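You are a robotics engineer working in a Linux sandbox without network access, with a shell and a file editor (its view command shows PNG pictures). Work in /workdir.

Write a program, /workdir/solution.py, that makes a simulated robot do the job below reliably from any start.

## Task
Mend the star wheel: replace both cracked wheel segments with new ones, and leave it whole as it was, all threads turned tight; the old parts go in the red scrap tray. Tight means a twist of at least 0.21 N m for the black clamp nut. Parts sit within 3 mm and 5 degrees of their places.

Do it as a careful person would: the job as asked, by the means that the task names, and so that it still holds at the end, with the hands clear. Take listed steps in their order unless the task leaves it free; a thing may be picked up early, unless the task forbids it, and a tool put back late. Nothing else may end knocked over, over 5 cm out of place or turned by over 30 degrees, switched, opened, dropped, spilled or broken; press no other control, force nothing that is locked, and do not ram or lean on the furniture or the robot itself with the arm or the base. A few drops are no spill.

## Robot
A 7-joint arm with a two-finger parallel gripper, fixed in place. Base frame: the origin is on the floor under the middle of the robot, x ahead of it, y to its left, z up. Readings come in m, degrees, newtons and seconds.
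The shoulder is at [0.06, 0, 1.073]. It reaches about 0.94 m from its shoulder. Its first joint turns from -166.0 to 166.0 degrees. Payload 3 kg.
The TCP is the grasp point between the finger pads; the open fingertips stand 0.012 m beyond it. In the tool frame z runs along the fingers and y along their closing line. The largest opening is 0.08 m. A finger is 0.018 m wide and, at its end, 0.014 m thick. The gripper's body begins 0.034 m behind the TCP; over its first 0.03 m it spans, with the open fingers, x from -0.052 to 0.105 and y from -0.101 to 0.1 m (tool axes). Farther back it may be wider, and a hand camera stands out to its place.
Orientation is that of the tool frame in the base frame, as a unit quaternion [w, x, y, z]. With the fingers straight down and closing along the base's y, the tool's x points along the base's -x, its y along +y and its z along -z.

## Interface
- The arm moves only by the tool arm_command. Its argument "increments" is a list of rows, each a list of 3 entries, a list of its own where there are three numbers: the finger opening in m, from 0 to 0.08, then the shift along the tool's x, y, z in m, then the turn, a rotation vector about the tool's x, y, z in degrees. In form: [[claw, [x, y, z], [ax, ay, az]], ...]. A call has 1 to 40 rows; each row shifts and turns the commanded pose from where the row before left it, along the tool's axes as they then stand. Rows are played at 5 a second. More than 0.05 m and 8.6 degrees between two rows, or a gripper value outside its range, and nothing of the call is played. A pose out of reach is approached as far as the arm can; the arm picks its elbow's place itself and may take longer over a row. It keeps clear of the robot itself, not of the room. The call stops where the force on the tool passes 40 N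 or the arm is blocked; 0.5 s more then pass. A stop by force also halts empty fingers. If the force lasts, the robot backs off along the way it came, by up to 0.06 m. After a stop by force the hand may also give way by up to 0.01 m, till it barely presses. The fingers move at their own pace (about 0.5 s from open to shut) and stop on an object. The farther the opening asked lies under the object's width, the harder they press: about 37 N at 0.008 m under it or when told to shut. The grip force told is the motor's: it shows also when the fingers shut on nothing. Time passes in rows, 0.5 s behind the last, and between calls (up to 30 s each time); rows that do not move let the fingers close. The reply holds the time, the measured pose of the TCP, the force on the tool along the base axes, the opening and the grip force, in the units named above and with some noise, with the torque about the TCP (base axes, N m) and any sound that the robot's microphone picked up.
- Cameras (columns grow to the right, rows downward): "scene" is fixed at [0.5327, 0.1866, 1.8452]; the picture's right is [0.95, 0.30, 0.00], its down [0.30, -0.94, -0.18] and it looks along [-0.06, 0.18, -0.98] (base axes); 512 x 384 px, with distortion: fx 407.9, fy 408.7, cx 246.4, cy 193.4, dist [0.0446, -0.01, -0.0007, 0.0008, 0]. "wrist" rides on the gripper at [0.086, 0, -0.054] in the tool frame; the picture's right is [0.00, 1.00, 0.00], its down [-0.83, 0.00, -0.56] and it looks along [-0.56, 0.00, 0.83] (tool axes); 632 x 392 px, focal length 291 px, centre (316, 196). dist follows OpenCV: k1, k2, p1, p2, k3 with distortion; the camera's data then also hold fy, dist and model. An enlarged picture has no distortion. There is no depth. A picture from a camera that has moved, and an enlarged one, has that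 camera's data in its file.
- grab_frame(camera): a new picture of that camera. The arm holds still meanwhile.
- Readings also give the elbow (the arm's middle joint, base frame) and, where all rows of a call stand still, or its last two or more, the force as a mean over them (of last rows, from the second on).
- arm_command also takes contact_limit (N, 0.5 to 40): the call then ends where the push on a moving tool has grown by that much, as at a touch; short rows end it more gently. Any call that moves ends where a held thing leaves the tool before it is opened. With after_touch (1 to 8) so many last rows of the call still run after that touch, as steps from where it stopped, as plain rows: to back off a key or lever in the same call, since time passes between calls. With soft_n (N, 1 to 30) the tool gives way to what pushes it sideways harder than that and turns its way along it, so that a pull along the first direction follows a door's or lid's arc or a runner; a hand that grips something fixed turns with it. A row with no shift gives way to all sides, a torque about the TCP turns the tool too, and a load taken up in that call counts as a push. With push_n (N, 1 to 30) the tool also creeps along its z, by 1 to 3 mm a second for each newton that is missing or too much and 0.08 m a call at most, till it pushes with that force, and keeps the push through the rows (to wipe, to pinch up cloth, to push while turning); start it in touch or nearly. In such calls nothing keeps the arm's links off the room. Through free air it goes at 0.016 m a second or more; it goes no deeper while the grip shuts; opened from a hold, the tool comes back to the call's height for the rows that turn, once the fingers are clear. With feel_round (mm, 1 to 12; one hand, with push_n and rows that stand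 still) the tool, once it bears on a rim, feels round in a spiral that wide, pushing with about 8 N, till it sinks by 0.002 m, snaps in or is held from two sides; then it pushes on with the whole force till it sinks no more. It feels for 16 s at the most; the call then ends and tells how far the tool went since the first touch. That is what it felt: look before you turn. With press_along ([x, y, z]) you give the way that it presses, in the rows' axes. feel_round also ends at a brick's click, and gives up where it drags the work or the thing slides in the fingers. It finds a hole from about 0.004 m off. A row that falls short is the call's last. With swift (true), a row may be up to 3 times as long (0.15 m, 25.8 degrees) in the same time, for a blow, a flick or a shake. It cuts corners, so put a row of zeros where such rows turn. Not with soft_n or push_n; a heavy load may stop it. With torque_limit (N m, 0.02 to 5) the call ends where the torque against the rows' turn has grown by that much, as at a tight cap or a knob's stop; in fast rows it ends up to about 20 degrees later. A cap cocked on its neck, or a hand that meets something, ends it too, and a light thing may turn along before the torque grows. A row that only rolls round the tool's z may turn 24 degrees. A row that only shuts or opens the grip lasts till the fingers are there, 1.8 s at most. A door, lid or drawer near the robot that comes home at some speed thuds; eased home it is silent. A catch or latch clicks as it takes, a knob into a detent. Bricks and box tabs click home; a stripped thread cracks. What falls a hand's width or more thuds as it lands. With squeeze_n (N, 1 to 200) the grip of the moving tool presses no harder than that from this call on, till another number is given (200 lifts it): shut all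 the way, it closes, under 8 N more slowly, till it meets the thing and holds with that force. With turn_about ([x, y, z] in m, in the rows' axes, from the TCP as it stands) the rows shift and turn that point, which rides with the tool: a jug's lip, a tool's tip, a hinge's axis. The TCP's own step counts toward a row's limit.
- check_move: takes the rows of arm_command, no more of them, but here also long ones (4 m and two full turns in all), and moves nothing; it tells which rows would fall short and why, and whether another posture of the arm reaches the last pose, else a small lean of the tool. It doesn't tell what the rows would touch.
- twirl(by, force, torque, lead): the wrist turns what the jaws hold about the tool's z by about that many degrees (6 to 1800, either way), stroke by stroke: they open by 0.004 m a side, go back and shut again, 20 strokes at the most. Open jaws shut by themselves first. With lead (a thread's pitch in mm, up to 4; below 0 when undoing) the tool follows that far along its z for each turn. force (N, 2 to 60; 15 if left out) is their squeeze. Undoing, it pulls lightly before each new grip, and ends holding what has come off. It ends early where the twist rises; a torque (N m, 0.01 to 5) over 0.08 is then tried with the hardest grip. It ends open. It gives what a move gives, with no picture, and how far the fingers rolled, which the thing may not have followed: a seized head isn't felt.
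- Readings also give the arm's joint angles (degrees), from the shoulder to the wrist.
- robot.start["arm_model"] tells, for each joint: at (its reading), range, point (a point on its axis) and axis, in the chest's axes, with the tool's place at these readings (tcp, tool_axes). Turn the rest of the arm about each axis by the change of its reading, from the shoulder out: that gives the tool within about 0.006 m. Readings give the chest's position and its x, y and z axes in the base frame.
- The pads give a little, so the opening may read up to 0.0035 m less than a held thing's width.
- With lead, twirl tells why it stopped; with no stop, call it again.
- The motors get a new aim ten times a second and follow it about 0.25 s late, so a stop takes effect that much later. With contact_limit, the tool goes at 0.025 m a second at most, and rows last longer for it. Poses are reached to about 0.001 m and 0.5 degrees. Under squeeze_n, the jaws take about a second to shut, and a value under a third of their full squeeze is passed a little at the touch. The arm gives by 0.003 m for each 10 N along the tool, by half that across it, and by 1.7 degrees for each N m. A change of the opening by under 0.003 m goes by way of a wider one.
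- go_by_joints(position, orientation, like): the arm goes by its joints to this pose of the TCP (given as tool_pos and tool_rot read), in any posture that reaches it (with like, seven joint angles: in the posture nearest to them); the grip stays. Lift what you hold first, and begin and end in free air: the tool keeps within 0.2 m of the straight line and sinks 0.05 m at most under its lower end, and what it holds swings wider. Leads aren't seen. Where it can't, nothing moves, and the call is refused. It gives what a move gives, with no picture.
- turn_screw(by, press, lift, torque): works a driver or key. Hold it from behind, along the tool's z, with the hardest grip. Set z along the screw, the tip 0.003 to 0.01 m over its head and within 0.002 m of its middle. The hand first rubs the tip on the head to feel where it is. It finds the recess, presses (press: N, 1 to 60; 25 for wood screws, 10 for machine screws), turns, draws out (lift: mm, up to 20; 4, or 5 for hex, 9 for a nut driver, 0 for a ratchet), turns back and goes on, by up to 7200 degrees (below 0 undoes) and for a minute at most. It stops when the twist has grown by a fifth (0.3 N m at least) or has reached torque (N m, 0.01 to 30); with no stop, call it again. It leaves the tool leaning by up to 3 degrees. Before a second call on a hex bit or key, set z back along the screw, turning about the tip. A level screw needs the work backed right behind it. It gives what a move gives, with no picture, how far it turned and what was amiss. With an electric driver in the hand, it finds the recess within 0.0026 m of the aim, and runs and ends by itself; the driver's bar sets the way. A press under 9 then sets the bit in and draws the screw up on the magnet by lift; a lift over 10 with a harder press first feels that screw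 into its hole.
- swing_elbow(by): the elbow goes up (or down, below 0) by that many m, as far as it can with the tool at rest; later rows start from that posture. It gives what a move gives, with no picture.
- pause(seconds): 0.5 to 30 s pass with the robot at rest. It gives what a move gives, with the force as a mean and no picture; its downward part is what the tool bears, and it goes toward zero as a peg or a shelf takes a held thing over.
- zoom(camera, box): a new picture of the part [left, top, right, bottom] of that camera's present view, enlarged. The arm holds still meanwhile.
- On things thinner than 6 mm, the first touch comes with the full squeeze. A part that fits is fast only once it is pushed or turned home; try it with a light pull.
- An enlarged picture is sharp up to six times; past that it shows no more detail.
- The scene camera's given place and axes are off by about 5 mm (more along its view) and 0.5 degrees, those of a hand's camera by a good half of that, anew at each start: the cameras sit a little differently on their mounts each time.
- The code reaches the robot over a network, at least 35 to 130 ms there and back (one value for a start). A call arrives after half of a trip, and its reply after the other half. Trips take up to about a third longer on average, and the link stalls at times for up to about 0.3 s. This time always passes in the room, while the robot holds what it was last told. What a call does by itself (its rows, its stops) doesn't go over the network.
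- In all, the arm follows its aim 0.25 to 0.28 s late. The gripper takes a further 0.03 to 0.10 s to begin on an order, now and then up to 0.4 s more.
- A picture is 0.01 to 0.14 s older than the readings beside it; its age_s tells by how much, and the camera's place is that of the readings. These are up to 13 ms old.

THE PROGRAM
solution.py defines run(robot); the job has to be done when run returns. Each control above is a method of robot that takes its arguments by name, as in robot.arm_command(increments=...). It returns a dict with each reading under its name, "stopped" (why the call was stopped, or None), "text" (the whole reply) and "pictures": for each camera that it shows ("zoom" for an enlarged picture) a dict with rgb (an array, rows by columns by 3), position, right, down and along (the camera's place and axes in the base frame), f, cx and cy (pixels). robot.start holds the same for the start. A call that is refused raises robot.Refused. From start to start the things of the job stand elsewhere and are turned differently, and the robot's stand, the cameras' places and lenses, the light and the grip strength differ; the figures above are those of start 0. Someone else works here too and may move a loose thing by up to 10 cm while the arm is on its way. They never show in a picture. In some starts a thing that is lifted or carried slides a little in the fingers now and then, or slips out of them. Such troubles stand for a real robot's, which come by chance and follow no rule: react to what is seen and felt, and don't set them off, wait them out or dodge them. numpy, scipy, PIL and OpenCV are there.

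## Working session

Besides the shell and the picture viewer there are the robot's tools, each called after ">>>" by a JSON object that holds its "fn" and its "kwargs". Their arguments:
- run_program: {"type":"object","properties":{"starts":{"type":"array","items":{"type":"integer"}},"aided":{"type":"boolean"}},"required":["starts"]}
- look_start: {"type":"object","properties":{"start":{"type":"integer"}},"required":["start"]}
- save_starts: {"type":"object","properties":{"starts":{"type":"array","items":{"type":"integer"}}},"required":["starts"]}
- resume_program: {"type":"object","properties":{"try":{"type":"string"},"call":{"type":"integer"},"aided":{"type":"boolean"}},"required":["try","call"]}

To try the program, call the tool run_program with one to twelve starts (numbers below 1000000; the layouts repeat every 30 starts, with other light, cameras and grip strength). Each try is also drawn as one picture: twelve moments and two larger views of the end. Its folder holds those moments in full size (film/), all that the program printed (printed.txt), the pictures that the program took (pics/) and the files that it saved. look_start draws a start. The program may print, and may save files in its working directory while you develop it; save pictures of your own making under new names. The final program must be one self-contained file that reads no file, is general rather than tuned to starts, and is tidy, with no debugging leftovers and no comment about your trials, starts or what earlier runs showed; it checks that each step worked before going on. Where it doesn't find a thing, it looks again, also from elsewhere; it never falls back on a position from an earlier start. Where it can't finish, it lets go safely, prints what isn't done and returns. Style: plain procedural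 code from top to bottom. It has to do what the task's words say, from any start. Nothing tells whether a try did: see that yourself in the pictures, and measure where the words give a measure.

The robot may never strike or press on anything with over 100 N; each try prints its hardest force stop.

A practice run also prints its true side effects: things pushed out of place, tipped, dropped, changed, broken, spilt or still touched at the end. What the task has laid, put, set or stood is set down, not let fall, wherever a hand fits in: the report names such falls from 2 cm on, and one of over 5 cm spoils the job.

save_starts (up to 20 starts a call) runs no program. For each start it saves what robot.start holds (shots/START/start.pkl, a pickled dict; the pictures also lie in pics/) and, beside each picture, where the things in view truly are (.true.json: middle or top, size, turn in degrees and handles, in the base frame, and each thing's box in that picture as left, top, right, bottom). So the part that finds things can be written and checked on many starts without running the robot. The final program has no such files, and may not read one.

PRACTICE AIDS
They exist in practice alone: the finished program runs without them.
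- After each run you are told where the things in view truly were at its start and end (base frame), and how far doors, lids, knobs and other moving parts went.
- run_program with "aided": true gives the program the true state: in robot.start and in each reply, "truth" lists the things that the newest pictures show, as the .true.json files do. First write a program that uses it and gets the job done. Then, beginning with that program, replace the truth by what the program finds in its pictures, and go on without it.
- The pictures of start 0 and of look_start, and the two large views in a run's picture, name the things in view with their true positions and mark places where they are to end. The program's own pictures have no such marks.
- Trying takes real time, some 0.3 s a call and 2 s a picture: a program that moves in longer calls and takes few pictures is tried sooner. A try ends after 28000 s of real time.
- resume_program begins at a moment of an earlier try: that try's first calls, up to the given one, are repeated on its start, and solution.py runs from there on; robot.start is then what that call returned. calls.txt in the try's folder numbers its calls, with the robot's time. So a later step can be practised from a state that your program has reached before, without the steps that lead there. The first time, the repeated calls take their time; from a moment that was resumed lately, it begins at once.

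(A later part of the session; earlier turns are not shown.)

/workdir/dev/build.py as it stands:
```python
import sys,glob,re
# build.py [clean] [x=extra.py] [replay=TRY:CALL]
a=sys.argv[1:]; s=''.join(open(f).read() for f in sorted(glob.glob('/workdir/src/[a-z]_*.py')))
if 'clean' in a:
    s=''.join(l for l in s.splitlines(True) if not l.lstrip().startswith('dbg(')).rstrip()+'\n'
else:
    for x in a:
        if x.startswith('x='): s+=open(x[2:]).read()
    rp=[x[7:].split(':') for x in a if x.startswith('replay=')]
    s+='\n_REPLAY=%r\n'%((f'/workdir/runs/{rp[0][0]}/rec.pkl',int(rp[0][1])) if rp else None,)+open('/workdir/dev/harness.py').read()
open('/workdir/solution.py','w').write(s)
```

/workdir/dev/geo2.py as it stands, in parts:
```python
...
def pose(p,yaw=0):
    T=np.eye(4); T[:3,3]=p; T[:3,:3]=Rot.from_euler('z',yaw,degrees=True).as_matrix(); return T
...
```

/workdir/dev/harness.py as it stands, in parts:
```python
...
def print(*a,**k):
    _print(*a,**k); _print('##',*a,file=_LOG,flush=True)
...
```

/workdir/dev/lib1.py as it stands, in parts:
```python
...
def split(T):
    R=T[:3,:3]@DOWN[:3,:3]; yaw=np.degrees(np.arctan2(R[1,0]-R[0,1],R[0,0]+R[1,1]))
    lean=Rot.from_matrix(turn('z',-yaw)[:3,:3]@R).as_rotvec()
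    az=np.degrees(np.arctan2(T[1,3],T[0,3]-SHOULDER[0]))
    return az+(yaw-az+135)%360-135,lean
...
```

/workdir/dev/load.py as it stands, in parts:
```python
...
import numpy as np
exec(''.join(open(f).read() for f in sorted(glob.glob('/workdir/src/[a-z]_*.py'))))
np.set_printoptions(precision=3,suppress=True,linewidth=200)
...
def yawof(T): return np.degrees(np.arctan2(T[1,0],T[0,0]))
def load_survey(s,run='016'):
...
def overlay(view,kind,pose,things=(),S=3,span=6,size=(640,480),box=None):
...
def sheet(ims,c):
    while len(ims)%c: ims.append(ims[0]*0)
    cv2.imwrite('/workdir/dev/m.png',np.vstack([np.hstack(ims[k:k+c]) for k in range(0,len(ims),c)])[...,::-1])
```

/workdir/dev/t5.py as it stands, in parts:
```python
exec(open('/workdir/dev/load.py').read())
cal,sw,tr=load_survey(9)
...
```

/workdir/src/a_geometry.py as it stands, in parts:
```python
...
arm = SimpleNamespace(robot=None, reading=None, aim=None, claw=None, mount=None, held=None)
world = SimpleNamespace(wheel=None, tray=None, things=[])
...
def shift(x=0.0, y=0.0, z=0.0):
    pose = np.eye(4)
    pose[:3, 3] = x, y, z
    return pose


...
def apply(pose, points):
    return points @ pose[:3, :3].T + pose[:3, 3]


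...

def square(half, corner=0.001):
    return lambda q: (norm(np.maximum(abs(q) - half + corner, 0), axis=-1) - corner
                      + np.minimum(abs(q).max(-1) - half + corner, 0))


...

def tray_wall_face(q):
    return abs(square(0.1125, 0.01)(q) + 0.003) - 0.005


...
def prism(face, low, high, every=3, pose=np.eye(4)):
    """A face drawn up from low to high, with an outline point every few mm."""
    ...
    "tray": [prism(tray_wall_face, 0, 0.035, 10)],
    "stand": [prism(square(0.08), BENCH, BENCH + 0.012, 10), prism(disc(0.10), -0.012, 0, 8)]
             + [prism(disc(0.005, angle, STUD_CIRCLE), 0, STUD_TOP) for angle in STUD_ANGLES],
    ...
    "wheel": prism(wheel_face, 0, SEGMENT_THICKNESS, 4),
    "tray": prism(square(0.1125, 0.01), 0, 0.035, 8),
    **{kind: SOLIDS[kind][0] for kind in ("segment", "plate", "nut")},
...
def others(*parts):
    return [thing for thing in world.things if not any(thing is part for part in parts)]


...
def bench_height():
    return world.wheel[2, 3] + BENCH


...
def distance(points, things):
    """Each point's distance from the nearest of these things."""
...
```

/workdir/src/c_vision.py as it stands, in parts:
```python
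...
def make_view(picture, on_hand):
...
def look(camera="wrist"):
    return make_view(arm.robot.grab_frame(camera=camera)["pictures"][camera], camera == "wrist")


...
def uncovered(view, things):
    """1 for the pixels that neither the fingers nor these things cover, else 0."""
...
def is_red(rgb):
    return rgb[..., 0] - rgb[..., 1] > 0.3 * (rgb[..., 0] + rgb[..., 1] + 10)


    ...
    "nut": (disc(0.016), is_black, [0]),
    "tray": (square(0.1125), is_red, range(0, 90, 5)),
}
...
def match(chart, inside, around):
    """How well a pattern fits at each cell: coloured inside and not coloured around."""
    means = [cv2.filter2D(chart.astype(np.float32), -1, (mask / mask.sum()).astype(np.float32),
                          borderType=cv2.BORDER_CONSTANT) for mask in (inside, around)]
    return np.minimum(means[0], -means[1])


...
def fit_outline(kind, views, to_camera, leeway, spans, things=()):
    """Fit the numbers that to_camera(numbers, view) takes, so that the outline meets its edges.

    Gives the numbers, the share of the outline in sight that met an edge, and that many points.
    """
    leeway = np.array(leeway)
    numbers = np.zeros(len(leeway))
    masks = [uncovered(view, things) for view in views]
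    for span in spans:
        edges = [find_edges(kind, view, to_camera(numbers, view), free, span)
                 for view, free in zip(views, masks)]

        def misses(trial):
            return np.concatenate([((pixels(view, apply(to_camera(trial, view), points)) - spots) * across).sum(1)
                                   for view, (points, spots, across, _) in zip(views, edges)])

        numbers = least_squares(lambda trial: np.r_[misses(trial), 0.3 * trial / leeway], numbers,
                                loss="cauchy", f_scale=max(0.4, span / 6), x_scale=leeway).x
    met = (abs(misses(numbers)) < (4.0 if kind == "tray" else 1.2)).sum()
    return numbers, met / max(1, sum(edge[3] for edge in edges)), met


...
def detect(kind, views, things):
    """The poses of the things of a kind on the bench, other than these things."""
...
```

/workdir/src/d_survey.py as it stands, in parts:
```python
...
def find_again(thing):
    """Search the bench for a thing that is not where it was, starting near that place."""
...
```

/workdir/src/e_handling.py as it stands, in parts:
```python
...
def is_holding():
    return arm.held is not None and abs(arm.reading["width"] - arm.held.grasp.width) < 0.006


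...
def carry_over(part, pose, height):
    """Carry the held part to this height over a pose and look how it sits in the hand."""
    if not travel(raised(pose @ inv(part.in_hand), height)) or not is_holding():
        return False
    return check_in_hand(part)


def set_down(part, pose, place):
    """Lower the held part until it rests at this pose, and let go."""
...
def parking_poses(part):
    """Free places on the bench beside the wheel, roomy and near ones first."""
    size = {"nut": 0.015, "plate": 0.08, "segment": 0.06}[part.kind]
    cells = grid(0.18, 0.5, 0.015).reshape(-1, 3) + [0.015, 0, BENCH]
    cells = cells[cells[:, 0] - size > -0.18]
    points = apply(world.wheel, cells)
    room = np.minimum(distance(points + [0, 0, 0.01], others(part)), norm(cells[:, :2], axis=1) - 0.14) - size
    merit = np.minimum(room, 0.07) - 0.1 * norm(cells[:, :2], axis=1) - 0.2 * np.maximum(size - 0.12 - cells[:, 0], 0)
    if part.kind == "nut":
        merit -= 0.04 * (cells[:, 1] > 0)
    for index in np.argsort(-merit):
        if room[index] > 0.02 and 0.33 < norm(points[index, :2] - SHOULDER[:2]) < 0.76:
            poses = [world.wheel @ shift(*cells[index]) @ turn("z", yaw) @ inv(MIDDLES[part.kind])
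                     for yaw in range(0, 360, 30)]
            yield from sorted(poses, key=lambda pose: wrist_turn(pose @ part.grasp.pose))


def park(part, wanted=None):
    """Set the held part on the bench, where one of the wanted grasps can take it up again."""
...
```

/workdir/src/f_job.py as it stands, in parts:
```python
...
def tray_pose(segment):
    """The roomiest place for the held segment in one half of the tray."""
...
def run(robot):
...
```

>>> {"fn": "run_program", "kwargs": {"starts": [9,24,7], "aided": true}}

```text
start 9: the program ran to its end; ended at 2286 s after 912 calls; force stops 0; side effects: none; picture: runs/017_start9/film.png
truly, at the start (base frame, m): blue wheel segment middle [0.558, 0.417, 0.81], turned -45.0 degrees; blue wheel segment middle [0.285, 0.556, 0.748], turned -116.0 degrees; blue wheel segment middle [0.586, 0.469, 0.748], turned -59.0 degrees; blue wheel segment middle [0.558, 0.297, 0.81], turned -135.0 degrees; round clamp plate middle [0.499, 0.357, 0.846], turned -45.0 degrees; black clamp nut middle [0.53, 0.388, 0.836], turned -45.0 degrees; black clamp nut middle [0.456, 0.368, 0.836], turned -45.0 degrees; black clamp nut middle [0.51, 0.315, 0.836], turned -45.0 degrees; cracked wheel segment middle [0.439, 0.417, 0.81], turned 45.0 degrees; cracked wheel segment middle [0.439, 0.297, 0.81], turned 135.0 degrees; red scrap tray top [0.711, 0.145, 0.744], turned -45.0 degrees
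truly, at the end (base frame, m): blue wheel segment middle [0.558, 0.417, 0.81], turned -45.0 degrees; blue wheel segment middle [0.285, 0.556, 0.748], turned -116.0 degrees; blue wheel segment middle [0.586, 0.469, 0.748], turned -59.0 degrees; blue wheel segment middle [0.558, 0.297, 0.81], turned -135.0 degrees; round clamp plate middle [0.18, 0.739, 0.768], turned 45.0 degrees; black clamp nut middle [0.696, 0.156, 0.754], turned -38.0 degrees; black clamp nut middle [0.711, 0.379, 0.75], turned -47.0 degrees; black clamp nut middle [0.818, -0.024, 0.75], turned -97.0 degrees; cracked wheel segment middle [0.751, 0.11, 0.752], turned -135.0 degrees; cracked wheel segment middle [0.442, 0.58, 0.748], turned -75.0 degrees; red scrap tray top [0.711, 0.145, 0.744], turned -45.0 degrees; leaflet middle [0.708, 0.632, 0.873], turned -40.0 degrees
Looking for the nut.
Looking for the tray.
Looking for the tray.
Looking for the tray.
Looking for the tray.
Looking for the tray.
Looking for the tray.
Looking for the tray.
Looking for the tray.
Looking for the tray.
Looking for the tray.
Looking for the tray.
Looking for the tray.
Looking for the tray.
Looking for the tray.
Looking for the tray.
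Looking for the tray.
Looking for the tray.
Looking for the tray.
Looking for the tray.
Looking for the tray.
Looking for the tray.
Looking for the tray.
Looking for the tray.
Looking for the tray.
Looking for the tray.
Looking for the tray.
Looking for the tray.
Looking for the tray.
Looking for the tray.
Stopped because the cracked segment could not be brought to its place. Not done: put the cracked segments in the tray; fit the new segments; put the plate back and tighten the nuts; check the result.

start 24: the program ran to its end; ended at 562 s after 234 calls; force stops 0; side effects: none; picture: runs/017_start24/film.png
truly, at the start (base frame, m): blue wheel segment middle [0.64, -0.1, 0.81], turned -90.0 degrees; blue wheel segment middle [0.689, 0.298, 0.748], turned 13.0 degrees; blue wheel segment middle [0.555, 0.127, 0.748], turned 173.0 degrees; blue wheel segment middle [0.555, -0.185, 0.81], turned 180.0 degrees; round clamp plate middle [0.555, -0.1, 0.846], turned -90.0 degrees; black clamp nut middle [0.599, -0.1, 0.836], turned -90.0 degrees; black clamp nut middle [0.533, -0.062, 0.836], turned -90.0 degrees; black clamp nut middle [0.533, -0.138, 0.836], turned -90.0 degrees; cracked wheel segment middle [0.555, -0.015, 0.81], turned 0.0 degrees; cracked wheel segment middle [0.47, -0.1, 0.81], turned 90.0 degrees; red scrap tray top [0.555, -0.4, 0.744], turned -90.0 degrees
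truly, at the end (base frame, m): blue wheel segment middle [0.64, -0.1, 0.81], turned -90.0 degrees; blue wheel segment middle [0.689, 0.298, 0.748], turned 13.0 degrees; blue wheel segment middle [0.555, 0.127, 0.748], turned 173.0 degrees; blue wheel segment middle [0.555, -0.185, 0.81], turned -180.0 degrees; round clamp plate middle [0.481, 0.38, 0.768], turned 0.0 degrees; black clamp nut middle [0.558, -0.385, 0.756], turned -81.0 degrees; black clamp nut middle [0.748, -0.31, 0.75], turned -175.0 degrees; black clamp nut middle [0.405, -0.235, 0.75], turned -116.0 degrees; cracked wheel segment middle [0.568, -0.414, 0.765], turned 30.0 degrees; cracked wheel segment middle [0.47, -0.1, 0.81], turned 90.0 degrees; red scrap tray top [0.555, -0.4, 0.744], turned -90.0 degrees; red scrap tray middle [0.555, -0.4, 0.757], turned -90.0 degrees
Looking for the nut.
Looking for the tray.
Looking for the tray.
Stopped because there is no free place for the cracked segment. Not done: put the cracked segments in the tray; fit the new segments; put the plate back and tighten the nuts; check the result.

start 7: the program ran to its end; ended at 200 s after 81 calls; force stops 0; side effects: none; picture: runs/017_start7/film.png
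truly, at the start (base frame, m): blue wheel segment middle [0.629, 0.417, 0.81], turned -45.0 degrees; blue wheel segment middle [0.435, 0.703, 0.748], turned -63.0 degrees; blue wheel segment middle [0.31, 0.507, 0.748], turned -85.0 degrees; blue wheel segment middle [0.629, 0.297, 0.81], turned -135.0 degrees; round clamp plate middle [0.569, 0.357, 0.846], turned -45.0 degrees; black clamp nut middle [0.6, 0.388, 0.836], turned -45.0 degrees; black clamp nut middle [0.527, 0.369, 0.836], turned -45.0 degrees; black clamp nut middle [0.581, 0.315, 0.836], turned -45.0 degrees; cracked wheel segment middle [0.509, 0.417, 0.81], turned 45.0 degrees; cracked wheel segment middle [0.509, 0.297, 0.81], turned 135.0 degrees; red scrap tray top [0.781, 0.145, 0.744], turned -45.0 degrees
truly, at the end (base frame, m): blue wheel segment middle [0.629, 0.417, 0.81], turned -45.0 degrees; blue wheel segment middle [0.435, 0.703, 0.748], turned -63.0 degrees; blue wheel segment middle [0.31, 0.507, 0.748], turned -85.0 degrees; blue wheel segment middle [0.629, 0.297, 0.81], turned -135.0 degrees; round clamp plate middle [0.569, 0.357, 0.846], turned -45.0 degrees; black clamp nut middle [0.77, 0.156, 0.754], turned -33.0 degrees; black clamp nut middle [0.527, 0.369, 0.836], turned -45.0 degrees; black clamp nut middle [0.581, 0.315, 0.836], turned -45.0 degrees; cracked wheel segment middle [0.509, 0.417, 0.81], turned 45.0 degrees; cracked wheel segment middle [0.509, 0.297, 0.81], turned 135.0 degrees; red scrap tray top [0.781, 0.145, 0.744], turned -45.0 degrees
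Looking for the nut.
Stopped because the nut was not found again. Not done: take off the nuts and the plate; put the cracked segments in the tray; fit the new segments; put the plate back and tighten the nuts; check the result.
```

View /workdir/runs/017_start9/film.png

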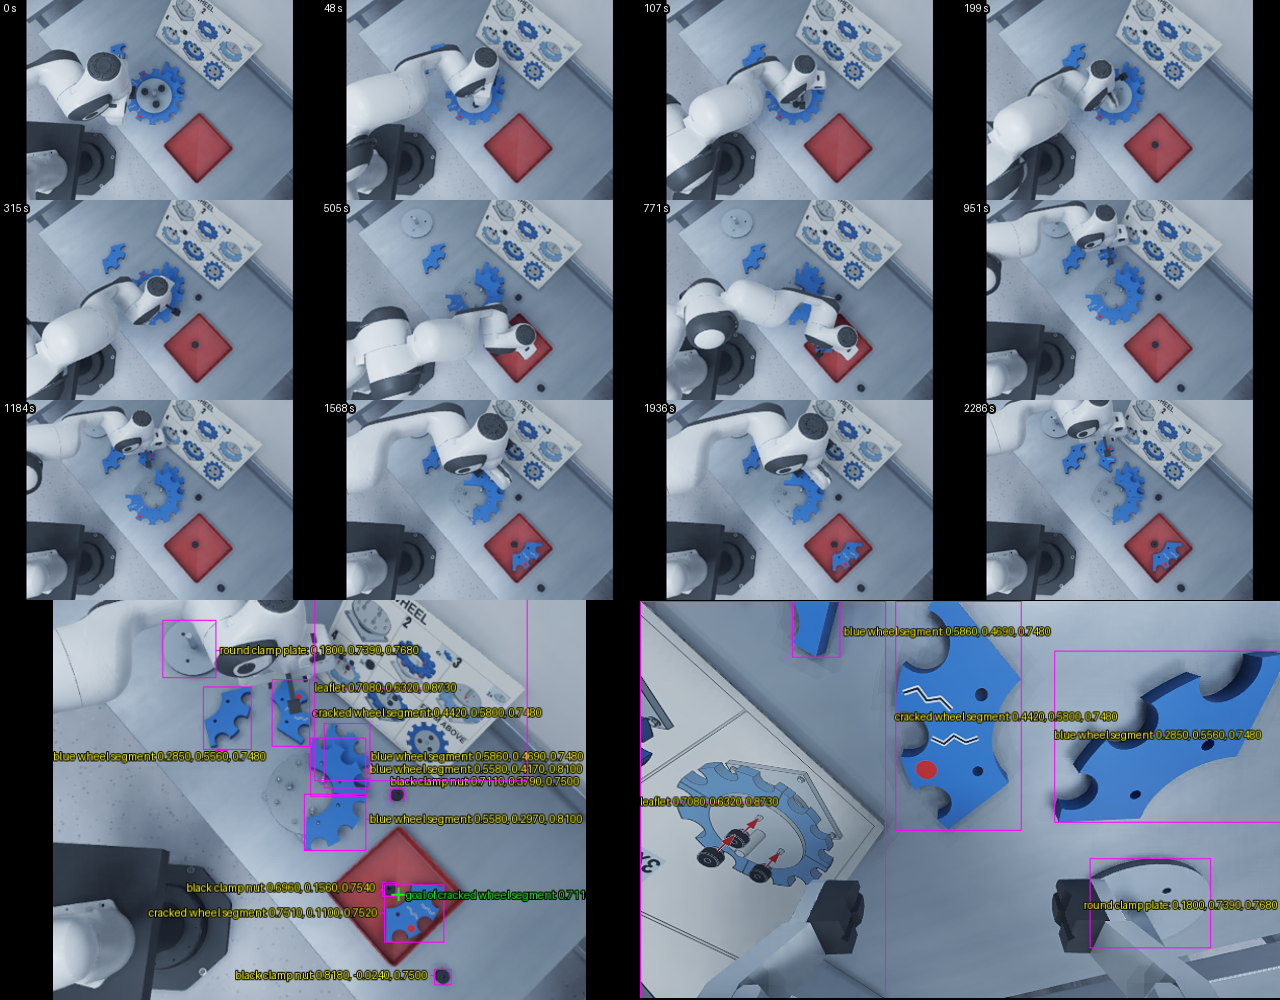

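```bash
cd /workdir && cat > dev/lg.py <<'E'
import sys,re
# lg.py RUN FROM TO : compact log
L=open(f'/workdir/runs/{sys.argv[1]}/log.txt').read().split('\n'); a,b=int(sys.argv[2]),int(sys.argv[3]); n=0
for l in L:
    m=re.match(r'(\d+) ',l)
    if m: n=int(m[1])
    if a<=n<=b:
        l=re.sub(r'^(\d+) \S*?mend/',r'\1 ',l).replace("'contact_limit'",'cl').replace("'torque_limit'",'tl').replace("{'camera': 'wrist'}",'').replace(', ',',')
        l=re.sub(r'^(\d+) (\S+)',lambda m:m[1]+' '+'/'.join(m[2].split('/')[-3:]),l)
        print(l[:int(sys.argv[4]) if len(sys.argv)>4 else 200])
E
python3 dev/lg.py 017_start24 10 62
```

```text
10 measure_wheel 9  t 13.3 [0.5476,-0.0333,0.9424] F [0.5,-1.1,0.0] T 0.01 w 0.0801 0 
11 measure_wheel/look grab_frame  
12 measure_wheel 6  t 15.2 [0.5343,-0.0952,1.0468] F [0.3,-0.9,0.2] T 0.0 w 0.0801 0 
13 measure_wheel/look grab_frame  
14 measure_wheel 14  t 18.7 [0.5507,-0.1187,0.9561] F [-1.2,-0.5,0.2] T 0.03 w 0.0801 0 
15 measure_wheel/look grab_frame  
16 measure_wheel 13  t 21.9 [0.5734,-0.1053,0.9564] F [0.5,0.9,0.8] T -0.01 w 0.0801 0 
17 measure_wheel/look grab_frame  
18 survey_bench/look_from/travel 24  t 28.1 [0.4247,0.1992,1.0699] F [-0.6,0.7,0.0] T 0.02 w 0.0801 0 
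19 survey_bench/look_from/look grab_frame  
20 survey_bench/look_from/travel 11  t 31.0 [0.4249,-0.101,1.07] F [-0.3,-0.8,-0.3] T 0.05 w 0.0801 0 
21 survey_bench/look_from/look grab_frame  
22 survey_bench/look_from/travel 11  t 33.9 [0.4247,-0.4004,1.0691] F [0.3,-0.3,-0.7] T -0.02 w 0.0801 0 
23 survey_bench/look_from/look grab_frame  
# leaflet 0.109937616
# refine tray 0.71 152 [-0.0093  0.0025 -0.0005]
# refine tray 0.23 49 [0.0107 0.0054 0.0405]
# refine tray 0.2 40 [0.0076 0.0043 0.0471]
# refine tray 0.18 42 [0.0047 0.0081 0.0011]
# refine tray 0.17 38 [-0.0048  0.0082  0.0012]
# refine tray 0.3 63 [0.0204 0.0028 0.3876]
# refine tray 0.6 130 [0.0177 0.0319 0.342 ]
# refine tray 0.67 143 [-0.0197 -0.018  -0.2619]
# refine segment 0.75 219 [ 0.0014 -0.0022 -0.0129]
# refine segment 0.87 243 [-0.0001 -0.0007  0.022 ]
# refine segment 0.37 103 [-0.0008 -0.001  -0.0998]
# refine segment 0.38 109 [ 0.0011  0.0107 -0.0027]
# refine segment 0.48 133 [-0.0018 -0.0117 -0.0825]
# refine segment 0.87 243 [-0.0225  0.0143  0.2317]
# refine segment 0.22 64 [-0.0052 -0.0076  0.2191]
# refine segment 0.16 46 [ 0.0035 -0.0068 -0.1133]
24 unscrew/grip 1  t 38.2 [0.4247,-0.4004,1.069] F [-0.2,0.4,-0.1] T 0.04 w 0.0401 0 
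25 unscrew/travel 13  t 41.4 [0.5982,-0.0998,0.9026] F [0.4,-0.7,-0.3] T 0.0 w 0.0401 0 
26 unscrew/move 1  t 42.3 [0.599,-0.0996,0.8675] F [0.5,-0.6,-1.0] T 0.02 w 0.0401 0 
27 unscrew/settle/move 1  t 43.1 [0.5982,-0.1,0.8686] F [-0.1,-0.8,-0.4] T 0.0 w 0.0401 0 
28 unscrew/settle/move 1  t 43.9 [0.5998,-0.0998,0.8689] F [0.0,-0.4,-0.1] T -0.01 w 0.0401 0 
29 unscrew/settle/move 1  t 44.7 [0.5989,-0.1009,0.8689] F [-0.2,-0.5,0.0] T -0.01 w 0.0401 0 
30 unscrew/settle/move 1  t 45.5 [0.5989,-0.1009,0.8689] F [0.6,0.5,-0.9] T 0.03 w 0.0401 0 
31 unscrew/settle/move 1  t 46.2 [0.5991,-0.0993,0.8679] F [0.0,-0.2,-0.6] T -0.01 w 0.0401 0 
32 unscrew/settle/move 1  t 47.0 [0.5998,-0.1001,0.869] F [0.1,-0.1,-0.6] T 0.02 w 0.0401 0 
33 unscrew/move 5 {cl: 6} t 48.6 [0.5993,-0.1002,0.8435] F [0.0,0.2,-0.1] T 0.02 w 0.0401 0 
34 unscrew 9  t 51.3 [0.5991,-0.0998,0.8443] F [-1.7,1.9,-9.2] T 0.0 w 0.0285 42 
35 unscrew 12  t 55.1 [0.5994,-0.0994,0.8443] F [6.6,1.9,-8.6] T -0.03 w 0.0291 42 
36 unscrew 12  t 58.7 [0.5993,-0.0994,0.8451] F [5.4,0.5,-9.9] T -0.02 w 0.0289 42 
37 unscrew 12  t 62.5 [0.5993,-0.0998,0.8461] F [2.4,3.0,-10.8] T 0.03 w 0.0289 42 
38 unscrew 12  t 66.3 [0.5995,-0.0995,0.8457] F [5.4,2.6,-10.0] T 0.06 w 0.0283 42 
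39 unscrew 12  t 69.8 [0.5994,-0.0997,0.8462] F [4.2,1.1,-9.2] T 0.05 w 0.029 42 
40 unscrew 12  t 73.5 [0.5995,-0.0996,0.8468] F [5.7,0.5,-10.1] T -0.01 w 0.0295 42 
41 unscrew 12  t 77.2 [0.5996,-0.0995,0.8472] F [3.5,1.9,-9.1] T 0.0 w 0.0295 42 
42 unscrew 12  t 81.0 [0.5994,-0.0995,0.848] F [3.2,2.3,-9.1] T -0.02 w 0.0288 42 
43 unscrew 12  t 84.7 [0.5996,-0.0992,0.8478] F [3.6,2.1,-9.9] T 0.05 w 0.0281 42 
44 unscrew 12  t 88.5 [0.5997,-0.0995,0.8486] F [2.6,1.5,-8.8] T 0.01 w 0.029 42 
45 unscrew 12  t 92.2 [0.5997,-0.0994,0.8487] F [1.6,2.5,-7.9] T -0.03 w 0.0292 42 
46 unscrew 12  t 96.0 [0.5991,-0.0995,0.8494] F [4.6,-1.0,-9.1] T 0.02 w 0.0291 42 
47 unscrew 12  t 99.8 [0.5991,-0.0995,0.8494] F [6.2,1.4,-8.9] T 0.05 w 0.0282 42 
48 unscrew 12  t 103.5 [0.5995,-0.099,0.8498] F [4.0,3.9,-9.3] T 0.03 w 0.0287 42 
49 unscrew 12  t 107.2 [0.5994,-0.0995,0.85] F [3.7,3.4,-8.8] T 0.03 w 0.029 42 
50 unscrew 12  t 111.0 [0.5993,-0.0995,0.8508] F [5.8,1.7,-10.3] T -0.03 w 0.0291 42 
51 unscrew 12  t 114.7 [0.5994,-0.0995,0.8519] F [5.1,1.3,-7.5] T 0.04 w 0.0291 42 
52 unscrew 12  t 118.4 [0.5994,-0.0995,0.8518] F [2.7,2.5,-9.0] T 0.03 w 0.0283 42 
53 unscrew 12  t 122.3 [0.5995,-0.0995,0.8524] F [5.2,0.6,-9.4] T -0.01 w 0.0288 42 
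54 unscrew 12  t 126.1 [0.5992,-0.0998,0.8525] F [5.4,0.5,-9.9] T -0.03 w 0.0291 42 
55 unscrew 12  t 129.9 [0.5992,-0.0996,0.8535] F [2.9,0.6,-9.2] T 0.05 w 0.0291 42 
56 unscrew 12  t 133.5 [0.599,-0.1006,0.8572] F [0.2,0.2,0.4] T -0.02 w 0.0288 42 
57 unscrew/move 9 {cl: 8} t 135.9 [0.5987,-0.1002,0.9019] F [0.5,-0.4,0.1] T -0.05 w 0.0288 42 
58 park/carry_over/travel 11  t 138.8 [0.5556,-0.3865,0.8303] F [0.1,0.6,-0.5] T -0.01 w 0.0288 42 
59 carry_over/check_in_hand/look grab_frame  
# in hand nut 0.95 38 [ 0.164  -0.0021  1.9583] [ 0.0056  0.6629 -0.    ]
60 bring/park/set_down 16 {cl: 4} t 143.2 [0.5565,-0.3864,0.7634] F [-0.6,0.3,0.9] T 0.01 w 0.0288 42 ['stopped in row 14: the force on the tool changed by as much as was asked; the commanded pose now
61 set_down/let_go/grip 1  t 144.2 [0.5565,-0.3864,0.7633] F [-0.4,-0.5,-0.4] T -0.01 w 0.0423 0 
62 set_down/let_go/move 4  t 145.6 [0.5556,-0.3863,0.7879] F [0.2,0.3,0.4] T 0.01 w 0.0423 0 
```

```bash
cd /workdir && python3 dev/lg.py 017_start24 170 234 170 | grep -v "refine tray 0\.[0-4]" | grep -v settle | head -90
```

```text
170 carry_over/check_in_hand/look grab_frame  
# in hand plate 0.71 150 [-0.0426 -0.0706  0.6213] [ 0.0237 -0.1268 -0.3338]
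171 bring/park/set_down 16 {cl: 4} t 423.1 [0.4813,0.3802,0.7851] F [0.5,-0.6,-3.4] T -0.02 w 0.0177 41 ['stopped in row 13: the force on the tool changed by as much as w
172 set_down/let_go/grip 1  t 424.1 [0.4812,0.3804,0.7853] F [-0.1,0.3,0.0] T 0.01 w 0.0379 0 
173 set_down/let_go/move 4  t 425.4 [0.4811,0.3802,0.8109] F [-0.1,0.7,-1.5] T -0.01 w 0.0379 0 
174 set_down/let_go/move 2  t 426.4 [0.4807,0.3797,0.8602] F [-0.5,-0.8,-0.1] T 0.01 w 0.0379 0 
175 park/confirm/look grab_frame  
# refine plate 0.95 247 [-0.0002  0.0005  0.0012]
# grasp cracked segment 1 [0. 0.] [ 0.555  -0.1001  0.8015]
176 bring/pick_up/grip 1  t 427.5 [0.481,0.3799,0.8606] F [-0.3,0.0,-1.2] T -0.01 w 0.0578 0 
177 bring/pick_up/travel 15  t 431.1 [0.5537,-0.0165,0.8937] F [0.1,-0.3,0.0] T 0.0 w 0.0578 0 
178 bring/pick_up/move 2  t 432.1 [0.5533,-0.0173,0.8484] F [0.3,-0.2,-0.1] T -0.01 w 0.0578 0 
180 bring/pick_up/move 6 {cl: 5} t 434.7 [0.5557,-0.0174,0.8173] F [0.7,0.3,0.9] T 0.0 w 0.0578 0 
181 bring/pick_up/grip 1  t 436.2 [0.5555,-0.0182,0.8176] F [-0.4,-3.8,0.4] T 0.1 w 0.0502 43 
182 bring/pick_up/move 2 {cl: 15} t 437.2 [0.5557,-0.0182,0.8206] F [-0.7,-3.2,-1.6] T 0.09 w 0.0502 42 
183 bring/pick_up/move 7 {cl: 15} t 439.1 [0.5556,-0.0168,0.856] F [-0.2,-0.9,0.1] T 0.04 w 0.0502 42 
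184 put_in_tray/carry_over/travel 14  t 442.6 [0.555,-0.356,0.8607] F [0.1,-0.4,-1.4] T 0.04 w 0.0502 42 
185 carry_over/check_in_hand/look grab_frame  
# in hand segment 0.98 53 [0.2927 1.4272 0.9968] [ 0.1897 -0.1189  0.5115]
186 put_in_tray/confirm/look grab_frame  
# refine tray 0.82 23 [ 0.0014  0.0058 -0.0006]
187 bring/put_in_tray/set_down 17 {cl: 4} t 447.1 [0.5577,-0.3519,0.7802] F [0.4,0.0,1.7] T -0.02 w 0.0502 42 ['stopped in row 9: the force on the tool changed by as much
188 put_in_tray/set_down/move 3  t 448.3 [0.5566,-0.351,0.8294] F [-0.3,1.0,-1.7] T 0.02 w 0.0502 42 
189 put_in_tray/carry_over/travel 4  t 449.8 [0.5567,-0.3513,0.859] F [-1.3,0.7,-1.1] T -0.03 w 0.0502 42 
190 carry_over/check_in_hand/look grab_frame  
# in hand segment 0.98 53 [-0.0304 -0.0064  0.0319] [-0.0528  0.0391 -0.0198]
191 put_in_tray/confirm/look grab_frame  
# refine tray 0.92 22 [-0.0009  0.0001  0.0041]
## Looking for the tray.
192 find_again/look_from/travel 15  t 453.6 [0.5544,-0.4007,1.0687] F [-0.3,0.4,-1.1] T 0.0 w 0.0502 42 
193 find_again/look_from/look grab_frame  
194 find_again/look_from/travel 15  t 457.4 [0.4252,-0.4008,1.0691] F [0.1,0.1,-0.7] T -0.02 w 0.0502 42 
195 find_again/look_from/look grab_frame  
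196 find_again/look_from/travel 15  t 461.2 [0.4554,-0.3005,1.0695] F [-0.3,-0.7,-0.9] T -0.01 w 0.0502 42 
197 find_again/look_from/look grab_frame  
198 find_again/look_from/travel 26  t 467.2 [0.6354,-0.1005,1.0698] F [-0.8,0.5,-1.1] T 0.0 w 0.0502 42 
199 find_again/look_from/look grab_frame  
200 find_again/look_from/travel 15  t 471.0 [0.4255,-0.1005,1.0697] F [-0.2,0.4,-0.5] T 0.0 w 0.0502 42 
201 find_again/look_from/look grab_frame  
202 find_again/look_from/travel 15  t 474.8 [0.6355,-0.101,1.0682] F [-0.4,0.1,-1.1] T 0.01 w 0.0502 42 
203 find_again/look_from/look grab_frame  
# refine tray 0.6 60 [-0.0053  0.0039  0.0014]
# refine tray 0.51 52 [ 0.007   0.0331 -0.2097]
204 bring/put_in_tray/set_down 27 {cl: 4} t 492.6 [0.5544,-0.3616,0.7803] F [-0.1,1.9,0.4] T 0.0 w 0.0502 42 ['stopped in row 18: the force on the tool changed by as much
205 put_in_tray/set_down/move 3  t 493.8 [0.5545,-0.3594,0.8288] F [0.5,0.2,-2.2] T 0.02 w 0.0502 42 
206 put_in_tray/carry_over/travel 4  t 495.2 [0.5547,-0.3609,0.8592] F [-0.3,0.4,-1.0] T 0.01 w 0.0502 42 
207 carry_over/check_in_hand/look grab_frame  
# in hand segment 0.98 53 [ 0.0323  0.042  -0.0563] [ 0.0265 -0.0796  0.0445]
208 put_in_tray/confirm/look grab_frame  
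## Looking for the tray.
209 find_again/look_from/travel 15  t 499.1 [0.5543,-0.3995,1.0692] F [0.6,0.2,-2.0] T 0.04 w 0.05 42 
210 find_again/look_from/look grab_frame  
211 find_again/look_from/travel 15  t 502.8 [0.4247,-0.3992,1.0693] F [-0.1,0.5,-1.4] T 0.02 w 0.05 41 
212 find_again/look_from/look grab_frame  
213 find_again/look_from/travel 15  t 506.6 [0.4548,-0.299,1.0697] F [0.1,-0.1,-0.6] T 0.0 w 0.05 41 
214 find_again/look_from/look grab_frame  
215 find_again/look_from/travel 26  t 512.6 [0.6355,-0.0998,1.0694] F [0.0,-1.0,-1.2] T -0.02 w 0.05 41 
216 find_again/look_from/look grab_frame  
217 find_again/look_from/travel 15  t 516.4 [0.4244,-0.0997,1.0696] F [-0.5,-0.4,-0.5] T 0.02 w 0.05 41 
218 find_again/look_from/look grab_frame  
219 find_again/look_from/travel 15  t 520.2 [0.6355,-0.0996,1.0693] F [-0.4,-0.4,-1.6] T -0.02 w 0.05 42 
220 find_again/look_from/look grab_frame  
# refine tray 0.6 60 [-0.0044  0.0035  0.0013]
221 bring/put_in_tray/set_down 27 {cl: 4} t 538.1 [0.5555,-0.3596,0.7804] F [-0.3,-1.0,0.1] T 0.03 w 0.05 42 ['stopped in row 18: the force on the tool changed by as much
222 put_in_tray/set_down/move 3  t 539.5 [0.5558,-0.3619,0.8304] F [0.4,-0.4,-1.3] T -0.01 w 0.05 42 
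223 park/carry_over/travel 7  t 541.5 [0.5587,-0.4061,0.8255] F [-1.4,-0.9,-0.9] T -0.02 w 0.05 41 
224 carry_over/check_in_hand/look grab_frame  
# in hand segment 0.98 53 [-0.014   0.009  -0.0127] [-0.0872  0.0332 -0.0212]
225 bring/park/set_down 16 {cl: 4} t 544.5 [0.5591,-0.4064,0.78] F [0.2,-0.2,1.2] T -0.03 w 0.05 42 ['stopped in row 6: the force on the tool changed by as much as was as
226 park/set_down/move 3  t 545.6 [0.5583,-0.4053,0.8255] F [0.7,-0.8,-1.1] T 0.02 w 0.05 42 
## Stopped because there is no free place for the cracked segment. Not done: put the cracked segments in the tray; fit the new segments; put the plate back and tighten th
227 stand_down/move 4 {cl: 10} t 547.9 [0.5583,-0.4053,0.865] F [0.7,0.7,-0.8] T 0.0 w 0.05 41 
228 park/carry_over/travel 4  t 549.3 [0.5585,-0.4045,0.8255] F [0.0,0.6,-1.7] T 0.01 w 0.05 41 
229 carry_over/check_in_hand/look grab_frame  
# in hand segment 0.98 53 [-0.0021 -0.0018  0.0137] [-0.0047  0.0229 -0.0061]
230 stand_down/park/set_down 16 {cl: 4} t 552.2 [0.5582,-0.406,0.78] F [-0.4,-0.1,0.9] T -0.02 w 0.05 41 ['stopped in row 6: the force on the tool changed by as much as w
231 park/set_down/move 3  t 553.4 [0.5588,-0.4051,0.825] F [-0.7,0.6,-1.9] T 0.0 w 0.05 41 
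232 stand_down/move 22 {cl: 4} t 556.8 [0.5587,-0.4056,0.78] F [-0.4,-0.7,1.1] T 0.01 w 0.05 42 ['stopped in row 14: the force on the tool changed by as much as was asked
233 stand_down/grip 1  t 557.8 [0.5588,-0.4054,0.78] F [-0.1,0.1,0.2] T 0.0 w 0.06 0 
234 stand_down/move 8 {cl: 10} t 561.5 [0.5589,-0.4048,0.8598] F [0.1,0.3,-0.9] T 0.0 w 0.06 0 
```

```bash
cd /workdir && grep -n "put_in_tray/confirm" -A1 runs/017_start9/log.txt | sed 's/.*put_in_tray/ /' | head -40; ls runs/017_start9/pics | head; ls runs/017_start9/pics | wc -l; df -h /workdir | tail -1; du -sh runs
```

```text
 /confirm/look grab_frame {'camera': 'wrist'} 
241-# refine tray 0.84 21 [ 0.0005  0.0002 -0.0009]
--
 /confirm/look grab_frame {'camera': 'wrist'} 
267-# refine tray 0.83 20 [0.0023 0.003  0.0355]
--
 /confirm/look grab_frame {'camera': 'wrist'} 
293-# refine tray 0.62 15 [-0.0031  0.0016  0.0623]
--
 /confirm/look grab_frame {'camera': 'wrist'} 
349-# refine tray 0.68 17 [-0.0031  0.002   0.0685]
--
 /confirm/look grab_frame {'camera': 'wrist'} 
375-# refine tray 0.71 17 [-0.0037  0.0028  0.0486]
--
 /confirm/look grab_frame {'camera': 'wrist'} 
401-# refine tray 0.84 21 [0.0015 0.0035 0.031 ]
--
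 /confirm/look grab_frame {'camera': 'wrist'} 
451-# refine tray 0.81 22 [0.0002 0.0059 0.0061]
--
 /confirm/look grab_frame {'camera': 'wrist'} 
477-# refine tray 0.84 21 [0.0019 0.0046 0.0268]
--
 /confirm/look grab_frame {'camera': 'wrist'} 
503-# refine tray 0.85 22 [0.0017 0.0051 0.0259]
--
 /confirm/look grab_frame {'camera': 'wrist'} 
559-# refine tray 0.81 22 [0.0009 0.0044 0.0276]
--
 /confirm/look grab_frame {'camera': 'wrist'} 
585-# refine tray 0.81 22 [-0.0003  0.0051  0.0181]
--
 /confirm/look grab_frame {'camera': 'wrist'} 
611-# refine tray 0.83 20 [0.0011 0.0034 0.027 ]
--
 /confirm/look grab_frame {'camera': 'wrist'} 
694-# refine tray 0.82 23 [ 0.0014 -0.0019  0.0215]
--
 /confirm/look grab_frame {'camera': 'wrist'} 
000_scene.json
000_scene.png
000_wrist.json
000_wrist.png
001_scene.json
001_scene.png
002_wrist.json
002_wrist.png
004_scene.json
004_scene.png
574
/dev/vda        252G  2.7G   79G   4% /
1.3G	runs
```

```bash
cd /workdir && cat >> dev/load.py <<'E'

def load_rec(run):
    rec=pickle.load(open(f'/workdir/runs/{run}/rec.pkl','rb')); return rec
def view_at(rec,n,mount=None):
    k=n
    while 'tool_pos' not in rec[k][2]: k-=1
    arm.reading=rec[k][2]; p=rec[n][2]['pictures']; c=list(p)[0]
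    return make_view(p[c],c=='wrist')
class Replay:
    class Refused(Exception): pass
    class Done(BaseException): pass
    def __init__(s,rec,upto): s.rec=rec; s.n=0; s.upto=upto; s.start=rec[0][2]
    def __getattr__(s,name):
        def call(**kw):
            s.n+=1
            if s.n>s.upto: raise Replay.Done()
            assert s.rec[s.n][0]==name,(s.n,name,s.rec[s.n][0]); return s.rec[s.n][2]
        return call
def replay(run_,upto):
    rec=load_rec(run_)
    try: run(Replay(rec,upto))
    except Replay.Done: pass
    return rec
def truth_at(rec,n):
    return [(t['name'],t.get('centre') or t.get('top'),t.get('yaw_deg',t.get('turn')),t.get('size')) for t in rec[n][2].get('truth',[])]
E
cat > dev/t6.py <<'E'
exec(open('/workdir/dev/load.py').read())
def dbg(*a): pass
rec=replay('017_start24',23)
print(rec[23][2]['truth'][-1], rec[186][2]['truth'])
T=shift(0.555,-0.4,bench_height())
print(world.tray.pose[:3,3],yawof(world.tray.pose))
ims=[overlay(view_at(rec,n),'tray',T,span=4) for n in (21,23,193)]+[overlay(view_at(rec,186),'tray',T,span=4,box=(0,0,632,392))]
sheet(ims,2)
E
python3 dev/t6.py
```

```text
{'name': 'red scrap tray', 'centre': [0.555, -0.4, 0.757], 'size': [0.22, 0.23, 0.035], 'yaw': -90.0, 'tilt': 0, 'foot_top_z': [0.74, 0.775]} [{'name': 'blue wheel segment', 'centre': [0.64, -0.1, 0.81], 'size': [0.183, 0.086, 0.016], 'yaw': -90.0, 'tilt': 0, 'foot_top_z': [0.802, 0.818]}, {'name': 'blue wheel segment', 'centre': [0.689, 0.298, 0.748], 'size': [0.183, 0.086, 0.016], 'yaw': 13.0, 'tilt': 0, 'foot_top_z': [0.74, 0.756]}, {'name': 'blue wheel segment', 'centre': [0.555, 0.127, 0.748], 'size': [0.183, 0.086, 0.016], 'yaw': 173.0, 'tilt': 0, 'foot_top_z': [0.74, 0.756]}, {'name': 'blue wheel segment', 'centre': [0.555, -0.185, 0.81], 'size': [0.183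, 0.086, 0.016], 'yaw': -180.0, 'tilt': 0, 'foot_top_z': [0.802, 0.818]}, {'name': 'round clamp plate', 'centre': [0.481, 0.38, 0.768], 'size': [0.155, 0.155, 0.056], 'yaw': 0.0, 'tilt': 0, 'foot_top_z': [0.74, 0.796]}, {'name': 'black clamp nut', 'centre': [0.556, -0.386, 0.754], 'size': [0.03, 0.03, 0.02], 'yaw': -79.0, 'tilt': 0, 'foot_top_z': [0.744, 0.764]}, {'name': 'black clamp nut', 'centre': [0.748, -0.31, 0.75], 'size': [0.03, 0.03, 0.02], 'yaw': -175.0, 'tilt': 0, 'foot_top_z': [0.74, 0.76]}, {'name': 'black clamp nut', 'centre': [0.405, -0.235, 0.75], 'size': [0.03, 0.03, 0.02], 'yaw': -116.0, 'tilt': 0, 'foot_top_z': [0.74, 0.76]}, {'name': 'cracked wheel segment', 'centre': [0.555, -0.353, 0.853], 'size': [0.183, 0.086, 0.016], 'yaw': -1.0, 'tilt': 0, 'foot_top_z': [0.845, 0.861]}, {'name': 'cracked wheel segment', 'centre': [0.47, -0.1, 0.81], 'size': [0.183, 0.086, 0.016], 'yaw': 90.0, 'tilt': 0, 'foot_top_z': [0.802, 0.818]}, {'name': 'red scrap tray', 'top': [0.555, -0.4, 0.744], 'size': [0.208, 0.218], 'yaw': -90.0}, {'name': 'red scrap tray', 'centre': [0.555, -0.4, 0.757], 'size': [0.22, 0.23, 0.035], 'yaw': -90.0, 'tilt': 0, 'foot_top_z': [0.74, 0.775]}, {'name': 'leaflet', 'centre': [0.841, -0.03, 0.873], 'size': [0.42, 0.193, 0.265], 'yaw': -97.0, 'tilt': 0, 'foot_top_z': [0.74, 1.005]}]
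[ 0.556 -0.403  0.739] -0.028002142972071514
```

View /workdir/dev/m.png

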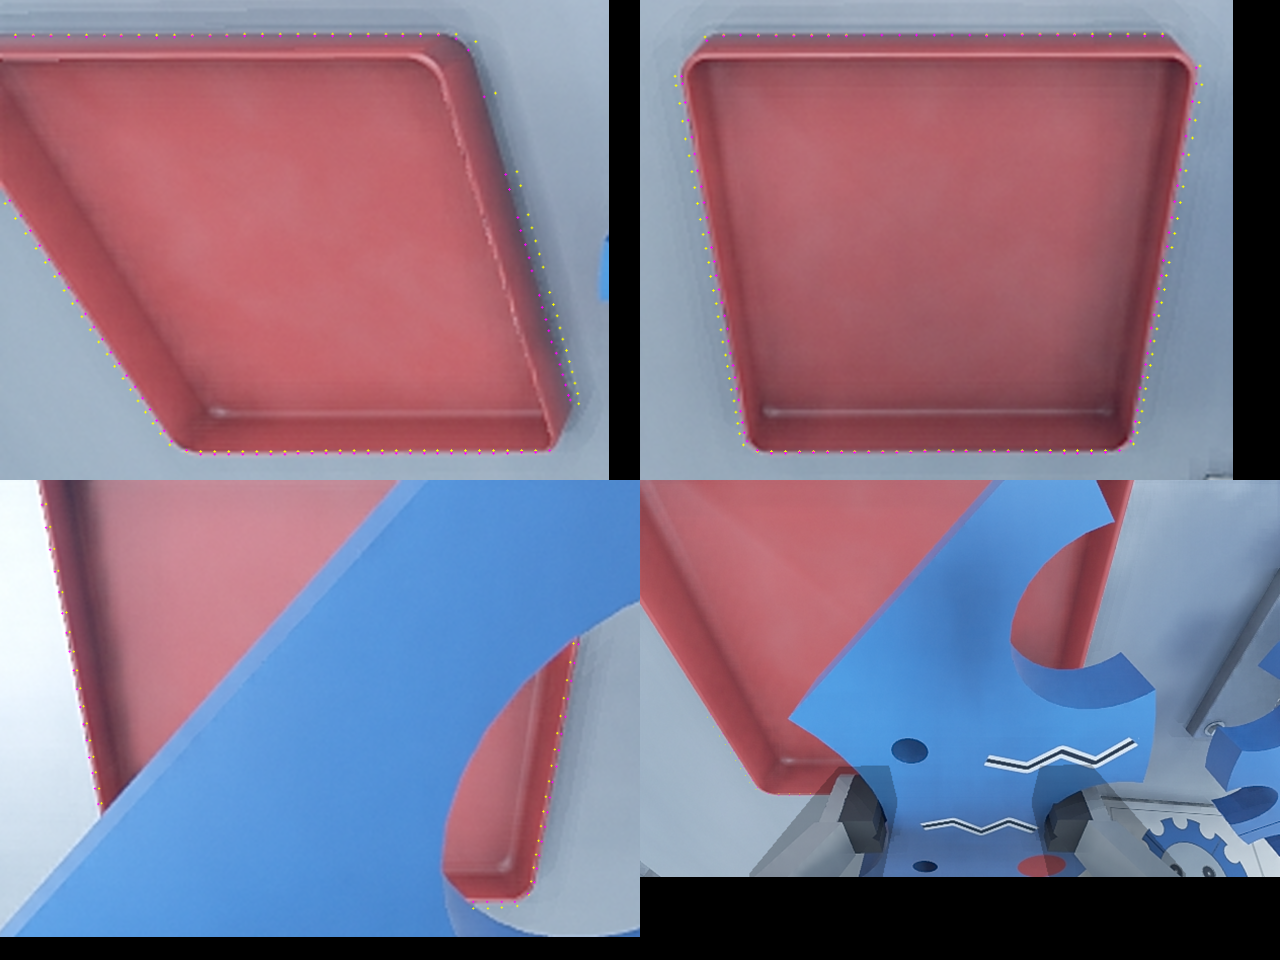

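```bash
cd /workdir && python3 - <<'E'
import re
def sub(f,a,b,n=1):
    p='/workdir/src/'+f; s=open(p).read(); assert s.count(a)>=1,(f,a); open(p,'w').write(s.replace(a,b) if n==0 else s.replace(a,b,n))
sub('a_geometry.py','''def square(half, corner=0.001):
    return lambda q: (norm(np.maximum(abs(q) - half + corner, 0), axis=-1) - corner
                      + np.minimum(abs(q).max(-1) - half + corner, 0))
''','''def oblong(half_x, half_y, corner=0.001):
    core = np.array([half_x, half_y]) - corner
    return lambda q: norm(np.maximum(abs(q) - core, 0), axis=-1) + np.minimum((abs(q) - core).max(-1), 0) - corner
''')
sub('a_geometry.py','''def tray_wall_face(q):
    return abs(square(0.1125, 0.01)(q) + 0.003) - 0.005
''','''def tray_face(q):
    return oblong(0.1120, 0.1070, 0.012)(q)


def tray_wall_face(q):
    return abs(tray_face(q)) - 0.003
''')
sub('a_geometry.py','prism(square(0.08),','prism(oblong(0.08, 0.08),')
sub('a_geometry.py','prism(square(0.1125, 0.01), 0, 0.035, 8)','prism(tray_face, 0, 0.035, 8)')
sub('c_vision.py','(square(0.1125), is_red, range(0, 90, 5))','(tray_face, is_red, range(0, 180, 5))')
E
cat > dev/t6.py <<'E'
exec(open('/workdir/dev/load.py').read())
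def dbg(*a): print(np.round(a[2:4],2),end='')
for s in (2,7,9,12,14,17,22,24,27,28):
    cal,sw,tr=load_survey(s)
    t=[t for t in tr if 'tray' in t['name']]
    views=list(sw.values())[:3]
    P=detect('tray',views,world.things)
    print('\n',s,[(p[:2,3].round(4),round(yawof(p),1)) for p in P],[(x['centre'],x['yaw']) for x in t])
E
python3 dev/t6.py
```

```text
[ 0.98 85.  ][ 0.17 18.  ][ 0.6 52. ][ 0.24 22.  ][0.06 6.  ][0.04 4.  ][0.07 8.  ][ 0.45 37.  ]
 2 [(array([0.748, 0.18 ]), np.float64(45.1))] [([0.746, 0.18, 0.757], -45.0)]

 7 [] [([0.781, 0.145, 0.757], -45.0)]
[ 0.98 84.  ][ 0.98 84.  ][ 0.22 20.  ][ 0.61 52.  ][0.03 3.  ][ 0.09 10.  ][ 0.43 38.  ][ 0.21 20.  ]
 9 [(array([0.712, 0.145]), np.float64(45.1))] [([0.711, 0.145, 0.757], -45.0)]
[ 0.94 78.  ][ 0.21 19.  ][ 0.15 16.  ][ 0.6 49. ][0.06 6.  ][0.04 4.  ][ 0.17 20.  ][ 0.14 15.  ]
 12 [(array([0.606, 0.18 ]), np.float64(44.8))] [([0.605, 0.18, 0.757], -45.0)]
[ 0.98 80.  ][ 0.13 14.  ][ 0.58 46.  ][ 0.21 19.  ][ 0.49 39.  ][ 0.16 20.  ][ 0.26 27.  ][ 0.2 18. ]
 14 [(array([0.643, 0.144]), np.float64(45.4))] [([0.64, 0.145, 0.757], -45.0)]
[ 0.95 80.  ][ 0.15 15.  ][ 0.24 22.  ][ 0.95 80.  ][ 0.25 24.  ][ 0.39 35.  ][ 0.14 14.  ][0.03 2.  ]
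 17 [(array([0.747, 0.25 ]), np.float64(45.1))] [([0.746, 0.251, 0.757], -45.0)]
[ 1. 85.][ 0.2 19. ][ 0.26 23.  ][ 1. 85.][ 0.17 17.  ][ 0.24 24.  ][ 0.38 35.  ][ 0.12 13.  ]
 22 [(array([0.676, 0.25 ]), np.float64(44.8))] [([0.675, 0.251, 0.757], -45.0)]

 24 [] [([0.555, -0.4, 0.757], -90.0)]
[ 0.94 78.  ][ 0.18 17.  ][ 0.59 48.  ][ 0.16 16.  ][0.05 5.  ][0.03 3.  ][ 0.94 78.  ][0.05 4.  ]
 27 [(array([0.677, 0.18 ]), np.float64(45.1))] [([0.675, 0.18, 0.757], -45.0)]
[ 0.94 76.  ][ 0.16 16.  ][ 0.45 37.  ][ 0.78 64.  ][ 0.16 16.  ][0.01 1.  ][0.01 1.  ][ 0.18 17.  ]
 28 [(array([0.606, 0.252]), np.float64(45.0))] [([0.605, 0.251, 0.757], -45.0)]
```

```bash
cd /workdir && cat > dev/ed.py <<'E'
def sub(f,a,b,n=1):
    import glob
    p=glob.glob('/workdir/src/'+f+'*')[0]; s=open(p).read(); assert s.count(a)>=1,(f,a); open(p,'w').write(s.replace(a,b) if n==0 else s.replace(a,b,n))
def put(f,name,new):
    """replace top-level function `name` by new text"""
    import glob,re
    p=glob.glob('/workdir/src/'+f+'*')[0]; s=open(p).read()
    m=re.search(r'^def '+name+r'\(.*?(?=\n\n\n|\n*\Z)',s,re.S|re.M); assert m,name
    open(p,'w').write(s[:m.start()]+new.strip('\n')+s[m.end():])
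E
python3 - <<'E'
exec(open('/workdir/dev/ed.py').read())
sub('c_','(4.0 if kind == "tray" else 1.2)','(2.5 if kind == "tray" else 1.2)')
put('f_','put_in_tray','''
def shows_tray(view):
    """Whether the picture is red where the tray should be, and nowhere else."""
    expected = uncovered(view, [world.tray]) == 0
    wrong = ((is_red(view.rgb) != expected) * uncovered(view, others(world.tray))).mean()
    dbg("tray", wrong)
    return wrong < 0.06


def put_in_tray(segment):
    pose = tray_pose(segment)
    carry_over(segment, pose, 0.1)
    if is_holding() and shows_tray(look()) and set_down(segment, pose, "tray"):
        return True
    if is_holding() and park(segment):
        find_again(world.tray)
    return False
''')
sub('e_','''    room = np.minimum(distance(points + [0, 0, 0.01], others(part)), norm(cells[:, :2], axis=1) - 0.14) - size
''','''    room = np.min([distance(points + [0, 0, 0.01], others(part)), norm(cells[:, :2], axis=1) - 0.14,
                   tray_face(apply(inv(world.tray.pose), points)[:, :2])], axis=0) - size
''')
E
python3 dev/build.py
```

```text
(no output)
```

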